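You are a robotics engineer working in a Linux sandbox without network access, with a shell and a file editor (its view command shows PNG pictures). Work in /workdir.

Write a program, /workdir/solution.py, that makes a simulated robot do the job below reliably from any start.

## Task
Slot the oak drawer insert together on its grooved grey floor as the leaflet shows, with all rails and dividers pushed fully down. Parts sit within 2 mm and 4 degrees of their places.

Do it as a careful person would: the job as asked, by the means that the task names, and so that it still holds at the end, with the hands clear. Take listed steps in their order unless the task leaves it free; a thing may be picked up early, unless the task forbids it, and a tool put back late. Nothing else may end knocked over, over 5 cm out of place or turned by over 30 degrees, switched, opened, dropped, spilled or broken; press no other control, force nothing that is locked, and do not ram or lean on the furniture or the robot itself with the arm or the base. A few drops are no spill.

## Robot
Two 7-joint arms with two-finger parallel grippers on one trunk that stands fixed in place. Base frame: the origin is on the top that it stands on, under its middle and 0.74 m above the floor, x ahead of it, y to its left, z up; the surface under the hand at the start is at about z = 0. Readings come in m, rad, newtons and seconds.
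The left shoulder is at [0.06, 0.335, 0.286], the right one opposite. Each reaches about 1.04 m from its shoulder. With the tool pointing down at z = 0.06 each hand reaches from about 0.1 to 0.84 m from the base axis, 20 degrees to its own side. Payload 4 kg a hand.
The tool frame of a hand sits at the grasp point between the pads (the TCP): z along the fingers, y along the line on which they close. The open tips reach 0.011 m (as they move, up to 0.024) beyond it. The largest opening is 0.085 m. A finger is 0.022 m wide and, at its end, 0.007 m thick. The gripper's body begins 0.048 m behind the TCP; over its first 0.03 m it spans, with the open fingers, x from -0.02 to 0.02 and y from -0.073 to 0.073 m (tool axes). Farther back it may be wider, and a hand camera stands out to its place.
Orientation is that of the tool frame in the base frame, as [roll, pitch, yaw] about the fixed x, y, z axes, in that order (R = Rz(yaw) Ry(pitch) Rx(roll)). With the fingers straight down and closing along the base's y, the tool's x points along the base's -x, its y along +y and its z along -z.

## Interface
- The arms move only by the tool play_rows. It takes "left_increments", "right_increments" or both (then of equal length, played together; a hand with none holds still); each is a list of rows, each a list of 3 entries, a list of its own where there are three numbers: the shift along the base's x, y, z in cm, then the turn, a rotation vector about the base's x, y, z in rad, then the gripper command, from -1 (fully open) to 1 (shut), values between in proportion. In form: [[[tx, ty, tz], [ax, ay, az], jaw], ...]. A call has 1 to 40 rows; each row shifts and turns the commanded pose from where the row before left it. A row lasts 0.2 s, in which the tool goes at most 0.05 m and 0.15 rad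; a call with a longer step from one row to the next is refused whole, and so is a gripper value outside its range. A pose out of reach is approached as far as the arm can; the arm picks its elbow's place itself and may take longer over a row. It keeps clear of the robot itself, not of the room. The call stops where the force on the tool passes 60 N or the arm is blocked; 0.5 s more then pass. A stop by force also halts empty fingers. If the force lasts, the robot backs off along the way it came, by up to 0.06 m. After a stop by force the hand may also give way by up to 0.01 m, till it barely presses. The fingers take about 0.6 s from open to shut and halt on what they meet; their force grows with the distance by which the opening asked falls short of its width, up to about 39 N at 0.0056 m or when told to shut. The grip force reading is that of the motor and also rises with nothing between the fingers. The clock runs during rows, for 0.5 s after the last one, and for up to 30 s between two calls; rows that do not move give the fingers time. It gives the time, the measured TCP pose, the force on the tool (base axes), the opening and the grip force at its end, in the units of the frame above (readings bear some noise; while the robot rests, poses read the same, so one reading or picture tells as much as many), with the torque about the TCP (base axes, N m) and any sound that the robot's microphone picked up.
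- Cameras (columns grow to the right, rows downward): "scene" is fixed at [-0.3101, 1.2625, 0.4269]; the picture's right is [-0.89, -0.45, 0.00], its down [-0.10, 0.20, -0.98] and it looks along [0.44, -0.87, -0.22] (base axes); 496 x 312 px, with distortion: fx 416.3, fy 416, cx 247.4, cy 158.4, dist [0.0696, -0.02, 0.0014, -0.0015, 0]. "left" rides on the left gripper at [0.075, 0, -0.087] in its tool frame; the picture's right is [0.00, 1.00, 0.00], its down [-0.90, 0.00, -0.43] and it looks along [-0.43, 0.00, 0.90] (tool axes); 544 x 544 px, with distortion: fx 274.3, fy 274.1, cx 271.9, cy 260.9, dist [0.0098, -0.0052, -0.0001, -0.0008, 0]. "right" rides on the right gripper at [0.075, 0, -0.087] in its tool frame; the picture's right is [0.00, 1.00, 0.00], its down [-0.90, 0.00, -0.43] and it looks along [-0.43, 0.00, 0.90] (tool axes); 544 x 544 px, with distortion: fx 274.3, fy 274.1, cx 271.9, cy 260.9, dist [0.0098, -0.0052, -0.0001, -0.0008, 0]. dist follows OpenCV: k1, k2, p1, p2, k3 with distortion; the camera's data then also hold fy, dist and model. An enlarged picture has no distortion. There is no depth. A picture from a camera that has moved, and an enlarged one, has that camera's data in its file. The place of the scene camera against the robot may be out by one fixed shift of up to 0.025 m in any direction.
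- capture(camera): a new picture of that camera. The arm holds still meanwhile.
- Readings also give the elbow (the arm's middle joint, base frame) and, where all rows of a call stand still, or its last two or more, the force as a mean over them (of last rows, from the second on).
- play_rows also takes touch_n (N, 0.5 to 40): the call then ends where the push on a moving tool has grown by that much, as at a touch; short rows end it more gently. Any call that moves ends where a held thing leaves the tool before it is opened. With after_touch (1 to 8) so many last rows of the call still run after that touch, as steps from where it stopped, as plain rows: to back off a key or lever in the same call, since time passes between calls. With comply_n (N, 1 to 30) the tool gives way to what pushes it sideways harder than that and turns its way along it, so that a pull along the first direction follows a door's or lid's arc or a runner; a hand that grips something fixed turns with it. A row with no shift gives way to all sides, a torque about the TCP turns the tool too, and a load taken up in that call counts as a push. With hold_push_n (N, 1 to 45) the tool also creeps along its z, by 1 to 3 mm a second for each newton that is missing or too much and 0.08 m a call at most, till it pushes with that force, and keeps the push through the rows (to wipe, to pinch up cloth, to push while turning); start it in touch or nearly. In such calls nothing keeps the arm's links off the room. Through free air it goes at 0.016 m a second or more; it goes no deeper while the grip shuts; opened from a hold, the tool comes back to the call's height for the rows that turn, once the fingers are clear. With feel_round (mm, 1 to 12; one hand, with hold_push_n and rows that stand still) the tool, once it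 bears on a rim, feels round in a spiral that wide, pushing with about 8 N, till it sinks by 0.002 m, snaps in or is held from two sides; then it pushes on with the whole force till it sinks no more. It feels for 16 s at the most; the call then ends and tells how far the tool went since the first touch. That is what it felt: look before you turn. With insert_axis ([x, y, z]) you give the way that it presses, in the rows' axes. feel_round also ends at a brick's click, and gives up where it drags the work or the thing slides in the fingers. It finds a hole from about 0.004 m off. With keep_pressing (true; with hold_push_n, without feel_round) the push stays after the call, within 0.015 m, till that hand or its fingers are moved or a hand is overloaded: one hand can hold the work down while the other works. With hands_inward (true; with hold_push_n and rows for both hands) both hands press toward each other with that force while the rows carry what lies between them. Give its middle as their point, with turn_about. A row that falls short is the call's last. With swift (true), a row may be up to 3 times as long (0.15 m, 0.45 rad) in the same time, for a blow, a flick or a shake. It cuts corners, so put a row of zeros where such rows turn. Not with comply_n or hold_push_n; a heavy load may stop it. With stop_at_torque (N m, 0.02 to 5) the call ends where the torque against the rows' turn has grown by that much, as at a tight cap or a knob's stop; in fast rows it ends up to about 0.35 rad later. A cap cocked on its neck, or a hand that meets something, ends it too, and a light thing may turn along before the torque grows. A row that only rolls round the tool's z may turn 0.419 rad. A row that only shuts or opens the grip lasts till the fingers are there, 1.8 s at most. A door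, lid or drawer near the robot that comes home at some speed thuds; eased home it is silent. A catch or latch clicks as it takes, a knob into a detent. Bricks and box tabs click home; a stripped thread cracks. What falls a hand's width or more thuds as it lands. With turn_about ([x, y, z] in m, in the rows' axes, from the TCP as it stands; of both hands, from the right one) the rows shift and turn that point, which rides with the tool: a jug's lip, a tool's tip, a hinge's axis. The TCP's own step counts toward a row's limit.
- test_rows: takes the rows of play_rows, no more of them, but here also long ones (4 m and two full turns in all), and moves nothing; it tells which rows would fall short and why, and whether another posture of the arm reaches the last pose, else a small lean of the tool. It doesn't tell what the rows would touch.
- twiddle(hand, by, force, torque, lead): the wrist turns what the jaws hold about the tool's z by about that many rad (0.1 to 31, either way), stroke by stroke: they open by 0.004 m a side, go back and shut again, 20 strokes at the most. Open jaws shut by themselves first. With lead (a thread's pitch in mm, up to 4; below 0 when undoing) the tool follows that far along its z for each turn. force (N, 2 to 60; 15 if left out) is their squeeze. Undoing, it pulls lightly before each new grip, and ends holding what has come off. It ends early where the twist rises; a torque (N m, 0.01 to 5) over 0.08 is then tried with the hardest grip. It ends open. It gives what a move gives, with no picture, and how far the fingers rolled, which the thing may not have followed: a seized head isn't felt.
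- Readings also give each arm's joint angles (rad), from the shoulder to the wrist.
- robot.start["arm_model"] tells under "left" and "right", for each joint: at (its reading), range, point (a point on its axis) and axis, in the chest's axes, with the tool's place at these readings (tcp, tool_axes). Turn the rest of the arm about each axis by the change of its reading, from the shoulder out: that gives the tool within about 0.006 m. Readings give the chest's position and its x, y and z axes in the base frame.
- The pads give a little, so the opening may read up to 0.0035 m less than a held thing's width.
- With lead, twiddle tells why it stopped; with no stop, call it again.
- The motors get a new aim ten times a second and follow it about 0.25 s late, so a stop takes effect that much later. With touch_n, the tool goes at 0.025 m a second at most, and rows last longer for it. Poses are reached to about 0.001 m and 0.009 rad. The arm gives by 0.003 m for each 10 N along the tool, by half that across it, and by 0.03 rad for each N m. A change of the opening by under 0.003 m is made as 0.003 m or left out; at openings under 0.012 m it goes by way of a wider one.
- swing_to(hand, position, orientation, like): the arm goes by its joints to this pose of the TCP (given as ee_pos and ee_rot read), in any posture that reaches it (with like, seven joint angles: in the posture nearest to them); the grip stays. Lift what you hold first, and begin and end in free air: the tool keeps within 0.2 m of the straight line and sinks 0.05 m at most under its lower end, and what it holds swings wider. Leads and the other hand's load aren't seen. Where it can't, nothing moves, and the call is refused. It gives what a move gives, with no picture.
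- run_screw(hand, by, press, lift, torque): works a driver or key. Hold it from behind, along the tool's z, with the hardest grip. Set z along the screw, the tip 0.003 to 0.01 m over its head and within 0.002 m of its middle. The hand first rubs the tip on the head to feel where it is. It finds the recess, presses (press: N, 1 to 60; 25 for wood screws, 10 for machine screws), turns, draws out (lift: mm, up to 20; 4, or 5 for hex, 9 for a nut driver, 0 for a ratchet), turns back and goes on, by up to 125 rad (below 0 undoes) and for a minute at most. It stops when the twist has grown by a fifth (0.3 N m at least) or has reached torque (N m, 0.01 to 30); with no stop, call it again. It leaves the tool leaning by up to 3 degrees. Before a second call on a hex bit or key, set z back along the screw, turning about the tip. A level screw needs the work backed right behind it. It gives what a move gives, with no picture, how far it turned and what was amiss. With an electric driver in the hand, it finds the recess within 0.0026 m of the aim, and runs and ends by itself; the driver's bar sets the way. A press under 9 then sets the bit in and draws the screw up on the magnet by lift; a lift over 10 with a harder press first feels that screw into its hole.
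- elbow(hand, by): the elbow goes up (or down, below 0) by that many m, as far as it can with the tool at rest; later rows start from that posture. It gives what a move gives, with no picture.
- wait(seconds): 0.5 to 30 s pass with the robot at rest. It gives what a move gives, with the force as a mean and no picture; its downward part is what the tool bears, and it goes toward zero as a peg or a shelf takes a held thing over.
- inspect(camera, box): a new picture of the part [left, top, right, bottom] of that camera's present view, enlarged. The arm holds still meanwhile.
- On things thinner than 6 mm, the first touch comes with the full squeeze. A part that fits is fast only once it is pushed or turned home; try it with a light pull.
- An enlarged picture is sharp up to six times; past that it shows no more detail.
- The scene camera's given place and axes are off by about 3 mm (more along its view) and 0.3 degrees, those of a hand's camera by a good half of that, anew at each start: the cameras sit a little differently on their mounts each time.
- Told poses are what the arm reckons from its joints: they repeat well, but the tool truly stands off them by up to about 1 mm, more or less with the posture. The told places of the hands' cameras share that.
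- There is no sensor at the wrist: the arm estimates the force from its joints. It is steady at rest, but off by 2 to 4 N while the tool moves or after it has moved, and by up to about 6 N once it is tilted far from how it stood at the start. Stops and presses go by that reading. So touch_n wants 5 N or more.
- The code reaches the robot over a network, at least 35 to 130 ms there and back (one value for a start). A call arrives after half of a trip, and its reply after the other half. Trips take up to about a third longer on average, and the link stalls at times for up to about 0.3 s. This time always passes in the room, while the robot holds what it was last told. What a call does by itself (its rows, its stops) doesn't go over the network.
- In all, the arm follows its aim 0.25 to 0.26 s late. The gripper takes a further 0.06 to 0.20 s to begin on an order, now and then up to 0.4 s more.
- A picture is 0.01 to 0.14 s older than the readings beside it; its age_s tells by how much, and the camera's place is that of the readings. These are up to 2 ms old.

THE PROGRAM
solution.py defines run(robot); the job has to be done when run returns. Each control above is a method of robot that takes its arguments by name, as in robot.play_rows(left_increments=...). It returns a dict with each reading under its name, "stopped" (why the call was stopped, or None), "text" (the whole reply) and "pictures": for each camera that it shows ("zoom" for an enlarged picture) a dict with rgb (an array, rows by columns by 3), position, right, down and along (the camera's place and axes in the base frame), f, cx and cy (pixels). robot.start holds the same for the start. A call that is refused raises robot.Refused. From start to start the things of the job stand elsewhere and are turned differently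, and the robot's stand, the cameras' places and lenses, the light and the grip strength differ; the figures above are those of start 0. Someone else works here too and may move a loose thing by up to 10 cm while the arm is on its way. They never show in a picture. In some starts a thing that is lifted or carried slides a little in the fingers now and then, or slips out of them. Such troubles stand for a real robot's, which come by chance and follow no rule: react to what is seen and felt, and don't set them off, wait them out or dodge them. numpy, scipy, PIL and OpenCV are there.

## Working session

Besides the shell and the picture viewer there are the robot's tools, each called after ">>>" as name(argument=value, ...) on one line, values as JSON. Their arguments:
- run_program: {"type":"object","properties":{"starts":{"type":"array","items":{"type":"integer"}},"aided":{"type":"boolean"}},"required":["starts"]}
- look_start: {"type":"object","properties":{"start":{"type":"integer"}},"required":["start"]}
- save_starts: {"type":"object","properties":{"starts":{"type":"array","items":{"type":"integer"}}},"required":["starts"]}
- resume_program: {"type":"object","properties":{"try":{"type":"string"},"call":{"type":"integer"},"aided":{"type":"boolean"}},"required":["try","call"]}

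Start 0 reads:
time: 0.0
left_ee_pos: [0.4258, 0.1746, 0.3319]
left_ee_rot: [3.141, 0.0, -3.14]
left_contact_force: [0.0, 0.0, 0.0]
left_wrist_torque: [0.0, 0.0, 0.0]
left_finger_gap: 0.0851
left_grip_force: 0.0
left_joint angles: [-0.021, 0.255, -0.548, 1.524, 0.133, 1.401, 2.604]
left_elbow: [0.163, 0.3389, 0.6939]
right_ee_pos: [0.4396, -0.1366, 0.3192]
right_ee_rot: [3.14, 0.002, 3.14]
right_contact_force: [0.0, 0.0, 0.0]
right_wrist_torque: [0.0, 0.0, 0.0]
right_finger_gap: 0.0851
right_grip_force: 0.0
right_joint angles: [-0.003, 0.356, -0.677, 1.466, 0.223, 1.396, 2.459]
right_elbow: [0.203, -0.337, 0.6819]
chest position: [0.0, 0.0002, 0.2859]
chest axes: [[1.0, 0.0, 0.0], [0.0, 1.0, 0.0], [0.0, 0.0, 1.0]]
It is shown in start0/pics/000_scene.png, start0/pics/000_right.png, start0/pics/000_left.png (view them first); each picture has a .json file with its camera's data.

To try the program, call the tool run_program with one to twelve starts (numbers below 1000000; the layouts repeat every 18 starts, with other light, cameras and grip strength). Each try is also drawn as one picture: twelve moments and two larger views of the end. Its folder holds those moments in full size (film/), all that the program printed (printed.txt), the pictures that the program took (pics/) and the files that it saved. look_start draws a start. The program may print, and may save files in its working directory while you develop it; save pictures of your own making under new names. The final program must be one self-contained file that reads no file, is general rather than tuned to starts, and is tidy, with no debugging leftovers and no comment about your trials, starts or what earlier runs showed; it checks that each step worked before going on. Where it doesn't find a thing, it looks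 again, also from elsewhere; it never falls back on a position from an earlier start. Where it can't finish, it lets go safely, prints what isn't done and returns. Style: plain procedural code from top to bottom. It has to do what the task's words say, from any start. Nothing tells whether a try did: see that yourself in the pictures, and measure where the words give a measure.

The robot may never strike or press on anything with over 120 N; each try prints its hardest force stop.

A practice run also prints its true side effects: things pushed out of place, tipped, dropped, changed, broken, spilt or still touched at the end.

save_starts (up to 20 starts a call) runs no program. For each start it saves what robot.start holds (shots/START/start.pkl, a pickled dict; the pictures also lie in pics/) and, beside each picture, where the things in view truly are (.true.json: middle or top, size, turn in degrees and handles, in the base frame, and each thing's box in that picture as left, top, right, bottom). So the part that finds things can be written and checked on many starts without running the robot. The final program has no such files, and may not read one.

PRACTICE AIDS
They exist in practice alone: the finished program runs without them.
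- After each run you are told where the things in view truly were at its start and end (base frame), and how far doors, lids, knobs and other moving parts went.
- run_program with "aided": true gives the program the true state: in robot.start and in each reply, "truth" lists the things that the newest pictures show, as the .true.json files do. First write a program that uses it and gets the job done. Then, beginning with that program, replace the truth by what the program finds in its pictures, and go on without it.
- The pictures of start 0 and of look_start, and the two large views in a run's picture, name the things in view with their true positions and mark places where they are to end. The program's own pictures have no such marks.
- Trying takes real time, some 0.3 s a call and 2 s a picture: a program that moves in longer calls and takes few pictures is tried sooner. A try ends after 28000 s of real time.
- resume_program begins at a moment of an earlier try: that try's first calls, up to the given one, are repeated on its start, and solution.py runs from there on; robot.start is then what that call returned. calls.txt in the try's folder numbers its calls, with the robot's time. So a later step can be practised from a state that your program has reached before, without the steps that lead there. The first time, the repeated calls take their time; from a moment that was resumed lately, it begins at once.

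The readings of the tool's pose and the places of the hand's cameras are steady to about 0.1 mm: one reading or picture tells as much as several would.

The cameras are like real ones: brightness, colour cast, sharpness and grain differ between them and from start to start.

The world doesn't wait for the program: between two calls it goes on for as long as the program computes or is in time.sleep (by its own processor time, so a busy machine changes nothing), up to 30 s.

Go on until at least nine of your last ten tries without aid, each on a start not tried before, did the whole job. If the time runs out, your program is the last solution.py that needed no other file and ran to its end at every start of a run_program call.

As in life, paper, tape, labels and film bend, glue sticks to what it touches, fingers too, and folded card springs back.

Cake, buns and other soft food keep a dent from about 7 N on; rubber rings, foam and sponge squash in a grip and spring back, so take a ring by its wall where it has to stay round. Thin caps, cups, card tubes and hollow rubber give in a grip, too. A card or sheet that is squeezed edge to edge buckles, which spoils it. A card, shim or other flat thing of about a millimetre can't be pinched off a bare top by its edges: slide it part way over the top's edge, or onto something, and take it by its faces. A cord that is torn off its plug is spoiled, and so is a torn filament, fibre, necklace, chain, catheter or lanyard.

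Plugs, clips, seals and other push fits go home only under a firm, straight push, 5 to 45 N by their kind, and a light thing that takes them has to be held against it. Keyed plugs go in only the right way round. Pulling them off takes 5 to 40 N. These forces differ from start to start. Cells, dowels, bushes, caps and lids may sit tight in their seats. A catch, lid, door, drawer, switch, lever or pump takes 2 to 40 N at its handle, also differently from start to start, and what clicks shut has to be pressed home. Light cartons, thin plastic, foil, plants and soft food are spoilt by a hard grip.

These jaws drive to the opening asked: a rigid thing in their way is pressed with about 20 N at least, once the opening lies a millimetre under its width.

```bash
cd /workdir; ls -laR . | head -50; cat start0/pics/*.json; nproc; free -g; python3 -V; python3 -c "import cv2, scipy, numpy; print(cv2.__version__, scipy.__version__, numpy.__version__)"
```

```text
.:
total 16
drwxr-xr-x  4 agent agent 4096 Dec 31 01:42 .
drwxr-xr-x 22 root  root  4096 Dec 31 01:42 ..
drwxr-xr-x  2 agent agent 4096 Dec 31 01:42 pics
drwxr-xr-x  3 agent agent 4096 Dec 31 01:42 start0

./pics:
total 8
drwxr-xr-x 2 agent agent 4096 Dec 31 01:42 .
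drwxr-xr-x 4 agent agent 4096 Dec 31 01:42 ..

./start0:
total 12
drwxr-xr-x 3 agent agent 4096 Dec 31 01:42 .
drwxr-xr-x 4 agent agent 4096 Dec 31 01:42 ..
drwxr-xr-x 2 agent agent 4096 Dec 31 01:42 pics

./start0/pics:
total 1060
drwxr-xr-x 2 agent agent   4096 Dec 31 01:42 .
drwxr-xr-x 3 agent agent   4096 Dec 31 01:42 ..
-rw-r--r-- 1 agent agent    276 Jan  1  1970 000_left.json
-rw-r--r-- 1 agent agent 339246 Jan  1  1970 000_left.png
-rw-r--r-- 1 agent agent    274 Jan  1  1970 000_right.json
-rw-r--r-- 1 agent agent 454597 Jan  1  1970 000_right.png
-rw-r--r-- 1 agent agent    276 Jan  1  1970 000_scene.json
-rw-r--r-- 1 agent agent 270182 Jan  1  1970 000_scene.png
{"position": [0.3514, 0.1743, 0.419], "right": [-0.0012, 1.0, -0.0007], "down": [0.9029, 0.0013, 0.4297], "along": [0.4297, -0.0001, -0.9029], "f": 274.3, "cx": 271.9, "cy": 260.9, "fy": 274.1, "dist": [0.0098, -0.0052, -0.0001, -0.0008, 0], "model": "radial", "age_s": 0.035}{"position": [0.3651, -0.1366, 0.4066], "right": [0.0018, 1.0, 0.0009], "down": [0.9021, -0.0021, 0.4315], "along": [0.4315, -0.0, -0.9021], "f": 274.3, "cx": 271.9, "cy": 260.9, "fy": 274.1, "dist": [0.0098, -0.0052, -0.0001, -0.0008, 0], "model": "radial", "age_s": 0.035}{"position": [-0.3101, 1.2625, 0.4269], "right": [-0.893, -0.4501, 0.0], "down": [-0.0996, 0.1976, -0.9752], "along": [0.4389, -0.8709, -0.2213], "f": 416.3, "cx": 247.4, "cy": 158.4, "fy": 416.0, "dist": [0.0696, -0.02, 0.0014, -0.0015, 0], "model": "radial", "age_s": 0.049}2
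               total        used        free      shared  buff/cache   available
Mem:               3           0           3           0           0           3
Swap:              0           0           0
Python 3.13.15
4.12.0 1.16.1 2.3.5
```

View /workdir/start0/pics/000_scene.png

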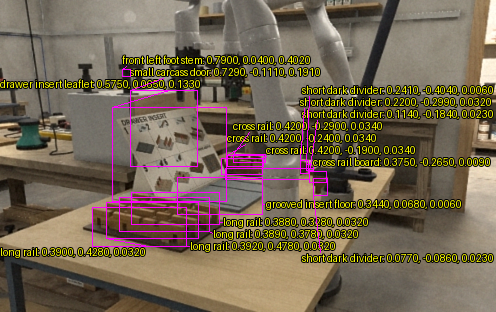

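View /workdir/start0/pics/000_right.png

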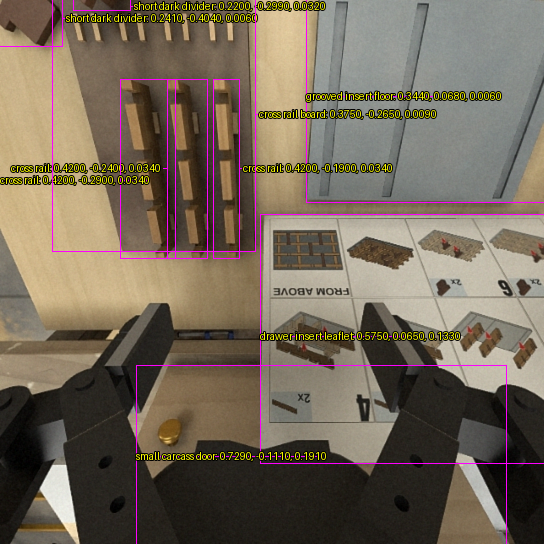

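View /workdir/start0/pics/000_left.png

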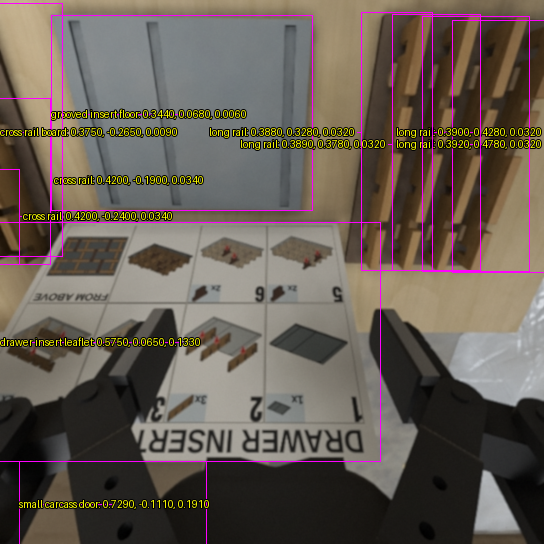

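>>> save_starts(starts=[0,1,2,3,4,5,6,7,8,9,10,11,12,13,14,15,16,17])

```text
shots/0: start.pkl, pics/000_scene.true.json, pics/000_right.true.json, pics/000_left.true.json
shots/1: start.pkl, pics/000_scene.true.json, pics/000_right.true.json, pics/000_left.true.json
shots/2: start.pkl, pics/000_scene.true.json, pics/000_right.true.json, pics/000_left.true.json
shots/3: start.pkl, pics/000_scene.true.json, pics/000_right.true.json, pics/000_left.true.json
shots/4: start.pkl, pics/000_scene.true.json, pics/000_right.true.json, pics/000_left.true.json
shots/5: start.pkl, pics/000_scene.true.json, pics/000_right.true.json, pics/000_left.true.json
shots/6: start.pkl, pics/000_scene.true.json, pics/000_right.true.json, pics/000_left.true.json
shots/7: start.pkl, pics/000_scene.true.json, pics/000_right.true.json, pics/000_left.true.json
shots/8: start.pkl, pics/000_scene.true.json, pics/000_right.true.json, pics/000_left.true.json
shots/9: start.pkl, pics/000_scene.true.json, pics/000_right.true.json, pics/000_left.true.json
shots/10: start.pkl, pics/000_scene.true.json, pics/000_right.true.json, pics/000_left.true.json
shots/11: start.pkl, pics/000_scene.true.json, pics/000_right.true.json, pics/000_left.true.json
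shots/12: start.pkl, pics/000_scene.true.json, pics/000_right.true.json, pics/000_left.true.json
shots/13: start.pkl, pics/000_scene.true.json, pics/000_right.true.json, pics/000_left.true.json
shots/14: start.pkl, pics/000_scene.true.json, pics/000_right.true.json, pics/000_left.true.json
shots/15: start.pkl, pics/000_scene.true.json, pics/000_right.true.json, pics/000_left.true.json
shots/16: start.pkl, pics/000_scene.true.json, pics/000_right.true.json, pics/000_left.true.json
shots/17: start.pkl, pics/000_scene.true.json, pics/000_right.true.json, pics/000_left.true.json
```

```bash
cd /workdir; ls shots/0 shots/0/pics; for f in shots/0/pics/*.true.json; do echo $f; cat $f; echo; done; python3 -c "
import pickle
d=pickle.load(open('shots/0/start.pkl','rb'))
for k,v in d.items():
    if k=='pictures':
        for c,p in v.items(): print(c,{a:(b if a!='rgb' else b.shape) for a,b in p.items()})
    else: print(k,v)
"
```

```text
shots/0:
pics
start.pkl

shots/0/pics:
000_left.json
000_left.png
000_left.true.json
000_right.json
000_right.png
000_right.true.json
000_scene.json
000_scene.png
000_scene.true.json
shots/0/pics/000_left.true.json
{"time_s": 0.0, "things": [{"name": "grooved insert floor", "centre": [0.344, 0.068, 0.006], "size": [0.3, 0.224, 0.012], "yaw": -91.0, "tilt": 0, "foot_top_z": [0.0, 0.012], "box": [51, 15, 312, 210]}, {"name": "cross rail", "centre": [0.42, -0.19, 0.034], "size": [0.212, 0.012, 0.049], "yaw": 0.0, "tilt": 0, "foot_top_z": [0.009, 0.058], "box": [-16, 98, 50, 264]}, {"name": "cross rail", "centre": [0.42, -0.24, 0.034], "size": [0.212, 0.012, 0.049], "yaw": 0.0, "tilt": 0, "foot_top_z": [0.009, 0.058], "box": [-16, 169, 19, 264]}, {"name": "cross rail", "centre": [0.42, -0.29, 0.034], "size": [0.212, 0.012, 0.049], "yaw": 0.0, "tilt":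 0, "foot_top_z": [0.009, 0.058]}, {"name": "long rail", "centre": [0.392, 0.478, 0.032], "size": [0.296, 0.012, 0.045], "yaw": -1.0, "tilt": 0, "foot_top_z": [0.009, 0.054], "box": [452, 20, 559, 272]}, {"name": "long rail", "centre": [0.39, 0.428, 0.032], "size": [0.296, 0.012, 0.045], "yaw": -1.0, "tilt": 0, "foot_top_z": [0.009, 0.054], "box": [422, 16, 529, 271]}, {"name": "long rail", "centre": [0.389, 0.378, 0.032], "size": [0.296, 0.012, 0.045], "yaw": -1.0, "tilt": 0, "foot_top_z": [0.009, 0.054], "box": [392, 14, 480, 270]}, {"name": "long rail", "centre": [0.388, 0.328, 0.032], "size": [0.296, 0.012, 0.045], "yaw": -1.0, "tilt": 0, "foot_top_z": [0.009, 0.054], "box": [361, 12, 432, 270]}, {"name": "short dark divider", "centre": [0.077, -0.086, 0.023], "size": [0.072, 0.012, 0.045], "yaw": -114.0, "tilt": 0, "foot_top_z": [0.0, 0.045]}, {"name": "short dark divider", "centre": [0.114, -0.184, 0.023], "size": [0.072, 0.012, 0.045], "yaw": -179.0, "tilt": 0, "foot_top_z": [0.0, 0.045]}, {"name": "short dark divider", "centre": [0.22, -0.299, 0.032], "size": [0.072, 0.012, 0.045], "yaw": 140.0, "tilt": 0, "foot_top_z": [0.009, 0.054]}, {"name": "short dark divider", "centre": [0.241, -0.404, 0.006], "size": [0.072, 0.012, 0.045], "yaw": 133.0, "tilt": 90, "foot_top_z": [0.0, 0.012]}, {"name": "drawer insert leaflet", "centre": [0.575, 0.065, 0.133], "size": [0.42, 0.193, 0.265], "yaw": -90.0, "tilt": 0, "foot_top_z": [0.0, 0.265], "box": [-16, 222, 380, 461]}, {"name": "small carcass door", "centre": [0.729, -0.111, 0.191], "handles": [[0.699, -0.26, 0.19]], "moves": "turns", "axis": [0.0, 0.0, -1.0], "pivot": [0.718, 0.088, 0.06], "now": 0.0, "shut_open": [0.0, 100.0], "box": [19, 461, 206, 548]}, {"name": "cross rail board", "centre": [0.375, -0.265, 0.009], "size":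 [0.21, 0.32, 0.017], "yaw": -90.0, "tilt": 0, "foot_top_z": [0.0, 0.017], "box": [-16, 3, 62, 256]}, {"name": "front left foot stem", "centre": [0.79, 0.04, 0.402], "moves": "slides", "axis": [0.0, 0.0, 1.0], "now": -0.0, "shut_open": [0.0, 0.01]}]}
shots/0/pics/000_right.true.json
{"time_s": 0.0, "things": [{"name": "grooved insert floor", "centre": [0.344, 0.068, 0.006], "size": [0.3, 0.224, 0.012], "yaw": -91.0, "tilt": 0, "foot_top_z": [0.0, 0.012], "box": [306, -5, 559, 202]}, {"name": "cross rail", "centre": [0.42, -0.19, 0.034], "size": [0.212, 0.012, 0.049], "yaw": 0.0, "tilt": 0, "foot_top_z": [0.009, 0.058], "box": [213, 79, 239, 258]}, {"name": "cross rail", "centre": [0.42, -0.24, 0.034], "size": [0.212, 0.012, 0.049], "yaw": 0.0, "tilt": 0, "foot_top_z": [0.009, 0.058], "box": [167, 79, 207, 258]}, {"name": "cross rail", "centre": [0.42, -0.29, 0.034], "size": [0.212, 0.012, 0.049], "yaw": 0.0, "tilt": 0, "foot_top_z": [0.009, 0.058], "box": [120, 79, 175, 258]}, {"name": "long rail", "centre": [0.392, 0.478, 0.032], "size": [0.296, 0.012, 0.045], "yaw": -1.0, "tilt": 0, "foot_top_z": [0.009, 0.054]}, {"name": "long rail", "centre": [0.39, 0.428, 0.032], "size": [0.296, 0.012, 0.045], "yaw": -1.0, "tilt": 0, "foot_top_z": [0.009, 0.054]}, {"name": "long rail", "centre": [0.389, 0.378, 0.032], "size": [0.296, 0.012, 0.045], "yaw": -1.0, "tilt": 0, "foot_top_z": [0.009, 0.054]}, {"name": "long rail", "centre": [0.388, 0.328, 0.032], "size": [0.296, 0.012, 0.045], "yaw": -1.0, "tilt": 0, "foot_top_z": [0.009, 0.054]}, {"name": "short dark divider", "centre": [0.077, -0.086, 0.023], "size": [0.072, 0.012, 0.045], "yaw": -114.0, "tilt": 0, "foot_top_z": [0.0, 0.045]}, {"name": "short dark divider", "centre": [0.114, -0.184, 0.023], "size": [0.072, 0.012, 0.045],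 "yaw": -179.0, "tilt": 0, "foot_top_z": [0.0, 0.045]}, {"name": "short dark divider", "centre": [0.22, -0.299, 0.032], "size": [0.072, 0.012, 0.045], "yaw": 140.0, "tilt": 0, "foot_top_z": [0.009, 0.054], "box": [73, -27, 130, 10]}, {"name": "short dark divider", "centre": [0.241, -0.404, 0.006], "size": [0.072, 0.012, 0.045], "yaw": 133.0, "tilt": 90, "foot_top_z": [0.0, 0.012], "box": [-7, -26, 62, 46]}, {"name": "drawer insert leaflet", "centre": [0.575, 0.065, 0.133], "size": [0.42, 0.193, 0.265], "yaw": -90.0, "tilt": 0, "foot_top_z": [0.0, 0.265], "box": [260, 214, 559, 463]}, {"name": "small carcass door", "centre": [0.729, -0.111, 0.191], "handles": [[0.699, -0.26, 0.19]], "moves": "turns", "axis": [0.0, 0.0, -1.0], "pivot": [0.718, 0.088, 0.06], "now": 0.0, "shut_open": [0.0, 100.0], "box": [136, 365, 506, 548]}, {"name": "cross rail board", "centre": [0.375, -0.265, 0.009], "size": [0.21, 0.32, 0.017], "yaw": -90.0, "tilt": 0, "foot_top_z": [0.0, 0.017], "box": [52, -22, 255, 251]}, {"name": "front left foot stem", "centre": [0.79, 0.04, 0.402], "moves": "slides", "axis": [0.0, 0.0, 1.0], "now": -0.0, "shut_open": [0.0, 0.01]}]}
shots/0/pics/000_scene.true.json
{"time_s": 0.0, "things": [{"name": "grooved insert floor", "centre": [0.344, 0.068, 0.006], "size": [0.3, 0.224, 0.012], "yaw": -91.0, "tilt": 0, "foot_top_z": [0.0, 0.012], "box": [177, 177, 262, 214]}, {"name": "cross rail", "centre": [0.42, -0.19, 0.034], "size": [0.212, 0.012, 0.049], "yaw": 0.0, "tilt": 0, "foot_top_z": [0.009, 0.058], "box": [221, 158, 262, 174]}, {"name": "cross rail", "centre": [0.42, -0.24, 0.034], "size": [0.212, 0.012, 0.049], "yaw": 0.0, "tilt": 0, "foot_top_z": [0.009, 0.058], "box": [227, 155, 263, 166]}, {"name": "cross rail", "centre": [0.42, -0.29, 0.034], "size": [0.212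, 0.012, 0.049], "yaw": 0.0, "tilt": 0, "foot_top_z": [0.009, 0.058], "box": [233, 154, 265, 162]}, {"name": "long rail", "centre": [0.392, 0.478, 0.032], "size": [0.296, 0.012, 0.045], "yaw": -1.0, "tilt": 0, "foot_top_z": [0.009, 0.054], "box": [92, 207, 186, 246]}, {"name": "long rail", "centre": [0.39, 0.428, 0.032], "size": [0.296, 0.012, 0.045], "yaw": -1.0, "tilt": 0, "foot_top_z": [0.009, 0.054], "box": [106, 202, 198, 238]}, {"name": "long rail", "centre": [0.389, 0.378, 0.032], "size": [0.296, 0.012, 0.045], "yaw": -1.0, "tilt": 0, "foot_top_z": [0.009, 0.054], "box": [119, 197, 209, 231]}, {"name": "long rail", "centre": [0.388, 0.328, 0.032], "size": [0.296, 0.012, 0.045], "yaw": -1.0, "tilt": 0, "foot_top_z": [0.009, 0.054], "box": [131, 192, 219, 224]}, {"name": "short dark divider", "centre": [0.077, -0.086, 0.023], "size": [0.072, 0.012, 0.045], "yaw": -114.0, "tilt": 0, "foot_top_z": [0.0, 0.045], "box": [313, 178, 327, 195]}, {"name": "short dark divider", "centre": [0.114, -0.184, 0.023], "size": [0.072, 0.012, 0.045], "yaw": -179.0, "tilt": 0, "foot_top_z": [0.0, 0.045], "box": [309, 171, 326, 182]}, {"name": "short dark divider", "centre": [0.22, -0.299, 0.032], "size": [0.072, 0.012, 0.045], "yaw": 140.0, "tilt": 0, "foot_top_z": [0.009, 0.054], "box": [300, 160, 308, 173]}, {"name": "short dark divider", "centre": [0.241, -0.404, 0.006], "size": [0.072, 0.012, 0.045], "yaw": 133.0, "tilt": 90, "foot_top_z": [0.0, 0.012], "box": [306, 164, 313, 170]}, {"name": "drawer insert leaflet", "centre": [0.575, 0.065, 0.133], "size": [0.42, 0.193, 0.265], "yaw": -90.0, "tilt": 0, "foot_top_z": [0.0, 0.265], "box": [112, 107, 226, 201]}, {"name": "small carcass door", "centre": [0.729, -0.111, 0.191], "handles": [[0.699, -0.26, 0.19]], "moves": "turns", "axis":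 [0.0, 0.0, -1.0], "pivot": [0.718, 0.088, 0.06], "now": 0.0, "shut_open": [0.0, 100.0], "box": [130, 90, 197, 166]}, {"name": "cross rail board", "centre": [0.375, -0.265, 0.009], "size": [0.21, 0.32, 0.017], "yaw": -90.0, "tilt": 0, "foot_top_z": [0.0, 0.017], "box": [225, 168, 309, 179]}, {"name": "front left foot stem", "centre": [0.79, 0.04, 0.402], "moves": "slides", "axis": [0.0, 0.0, 1.0], "now": -0.0, "shut_open": [0.0, 0.01], "box": [122, 69, 130, 76]}]}
stopped None
text time: 0.0
left_ee_pos: [0.4258, 0.1746, 0.3319]
left_ee_rot: [3.141, 0.0, -3.14]
left_contact_force: [0.0, 0.0, 0.0]
left_wrist_torque: [0.0, 0.0, 0.0]
left_finger_gap: 0.0851
left_grip_force: 0.0
left_joint angles: [-0.021, 0.255, -0.548, 1.524, 0.133, 1.401, 2.604]
left_elbow: [0.163, 0.3389, 0.6939]
right_ee_pos: [0.4396, -0.1366, 0.3192]
right_ee_rot: [3.14, 0.002, 3.14]
right_contact_force: [0.0, 0.0, 0.0]
right_wrist_torque: [0.0, 0.0, 0.0]
right_finger_gap: 0.0851
right_grip_force: 0.0
right_joint angles: [-0.003, 0.356, -0.677, 1.466, 0.223, 1.396, 2.459]
right_elbow: [0.203, -0.337, 0.6819]
chest position: [0.0, 0.0002, 0.2859]
chest axes: [[1.0, 0.0, 0.0], [0.0, 1.0, 0.0], [0.0, 0.0, 1.0]]
time 0.0
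left_ee_pos [0.4258, 0.1746, 0.3319]
left_ee_rot [3.141, 0.0, -3.14]
left_contact_force [0.0, 0.0, 0.0]
left_wrist_torque [0.0, 0.0, 0.0]
left_finger_gap 0.0851
left_grip_force 0.0
left_joint angles [-0.021, 0.255, -0.548, 1.524, 0.133, 1.401, 2.604]
left_elbow [0.163, 0.3389, 0.6939]
right_ee_pos [0.4396, -0.1366, 0.3192]
right_ee_rot [3.14, 0.002, 3.14]
right_contact_force [0.0, 0.0, 0.0]
right_wrist_torque [0.0, 0.0, 0.0]
right_finger_gap 0.0851
right_grip_force 0.0
right_joint angles [-0.003, 0.356, -0.677, 1.466, 0.223, 1.396, 2.459]
right_elbow [0.203, -0.337, 0.6819]
chest position [0.0, 0.0002, 0.2859]
chest axes [[1.0, 0.0, 0.0], [0.0, 1.0, 0.0], [0.0, 0.0, 1.0]]
scene {'position': array([-0.3101,  1.2625,  0.4269]), 'right': array([-0.893 , -0.4501,  0.    ]), 'down': array([-0.0996,  0.1976, -0.9752]), 'along': array([ 0.4389, -0.8709, -0.2213]), 'f': 416.3, 'cx': 247.4, 'cy': 158.4, 'fy': 416.0, 'dist': array([ 0.0696, -0.02  ,  0.0014, -0.0015,  0.    ]), 'model': 'radial', 'age_s': 0.049, 'rgb': (312, 496, 3)}
right {'position': array([ 0.3651, -0.1366,  0.4066]), 'right': array([1.8e-03, 1.0e+00, 9.0e-04]), 'down': array([ 0.9021, -0.0021,  0.4315]), 'along': array([ 0.4315, -0.    , -0.9021]), 'f': 274.3, 'cx': 271.9, 'cy': 260.9, 'fy': 274.1, 'dist': array([ 0.0098, -0.0052, -0.0001, -0.0008,  0.    ]), 'model': 'radial', 'age_s': 0.035, 'rgb': (544, 544, 3)}
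left {'position': array([0.3514, 0.1743, 0.419 ]), 'right': array([-1.2e-03,  1.0e+00, -7.0e-04]), 'down': array([0.9029, 0.0013, 0.4297]), 'along': array([ 4.297e-01, -1.000e-04, -9.029e-01]), 'f': 274.3, 'cx': 271.9, 'cy': 260.9, 'fy': 274.1, 'dist': array([ 0.0098, -0.0052, -0.0001, -0.0008,  0.    ]), 'model': 'radial', 'age_s': 0.035, 'rgb': (544, 544, 3)}
arm_model {'left': {'at': [-0.02164, 0.25464, -0.54856, 1.52402, 0.13299, 1.40063, 2.6049], 'range': [[-3.05433, 3.05433], [-2.19911, 2.19911], [-3.05433, 3.05433], [0.03491, 2.53073], [-3.05433, 3.05433], [-2.04204, 2.04204], [-3.05433, 3.05433]], 'point': [[0.06, 0.33, -0.1283], [0.0599, 0.3354, 0.0], [0.1127, 0.3429, 0.2036], [0.1626, 0.3385, 0.4081], [0.3362, 0.2283, 0.3736], [0.4259, 0.1749, 0.3556], [0.4258, 0.1746, 0.1882]], 'axis': [[0.0, 0.0, -1.0], [-0.0217, 0.9998, 0.0], [0.2519, 0.0055, 0.9677], [0.486, 0.864, -0.1314], [0.8477, -0.5026, -0.1695], [0.5099, 0.8602, -0.0007], [-0.0006, -0.0005, -1.0]], 'slides': [False, False, False, False, False, False, False], 'tcp': [0.4257, 0.1746, 0.0461], 'tool_axes': [[-1.0, -0.0017, 0.0006], [-0.0017, 1.0, -0.0005], [-0.0006, -0.0005, -1.0]]}, 'right': {'at': [-0.00332, 0.35552, -0.67684, 1.46677, 0.22305, 1.39574, 2.45899], 'range': [[-3.05433, 3.05433], [-2.19911, 2.19911], [-3.05433, 3.05433], [0.03491, 2.53073], [-3.05433, 3.05433], [-2.04204, 2.04204], [-3.05433, 3.05433]], 'point': [[0.06, -0.33, -0.1283], [0.06, -0.3354, 0.0], [0.1332, -0.342, 0.1973], [0.2027, -0.3372, 0.3959], [0.3584, -0.2029, 0.3613], [0.4393, -0.1371, 0.343], [0.4394, -0.1368, 0.1756]], 'axis': [[0.0, 0.0, 1.0], [0.0032, 1.0, 0.0], [-0.348, 0.0011, -0.9375], [-0.5846, 0.7815, 0.218], [-0.765, -0.6204, 0.1726], [-0.6299, 0.7767, 0.0001], [-0.0012, -0.0012, 1.0]], 'slides': [False, False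, False, False, False, False, False], 'tcp': [0.4396, -0.1366, 0.0335], 'tool_axes': [[-1.0, 0.0012, -0.0012], [0.0012, 1.0, 0.0012], [0.0012, 0.0012, -1.0]]}}
```

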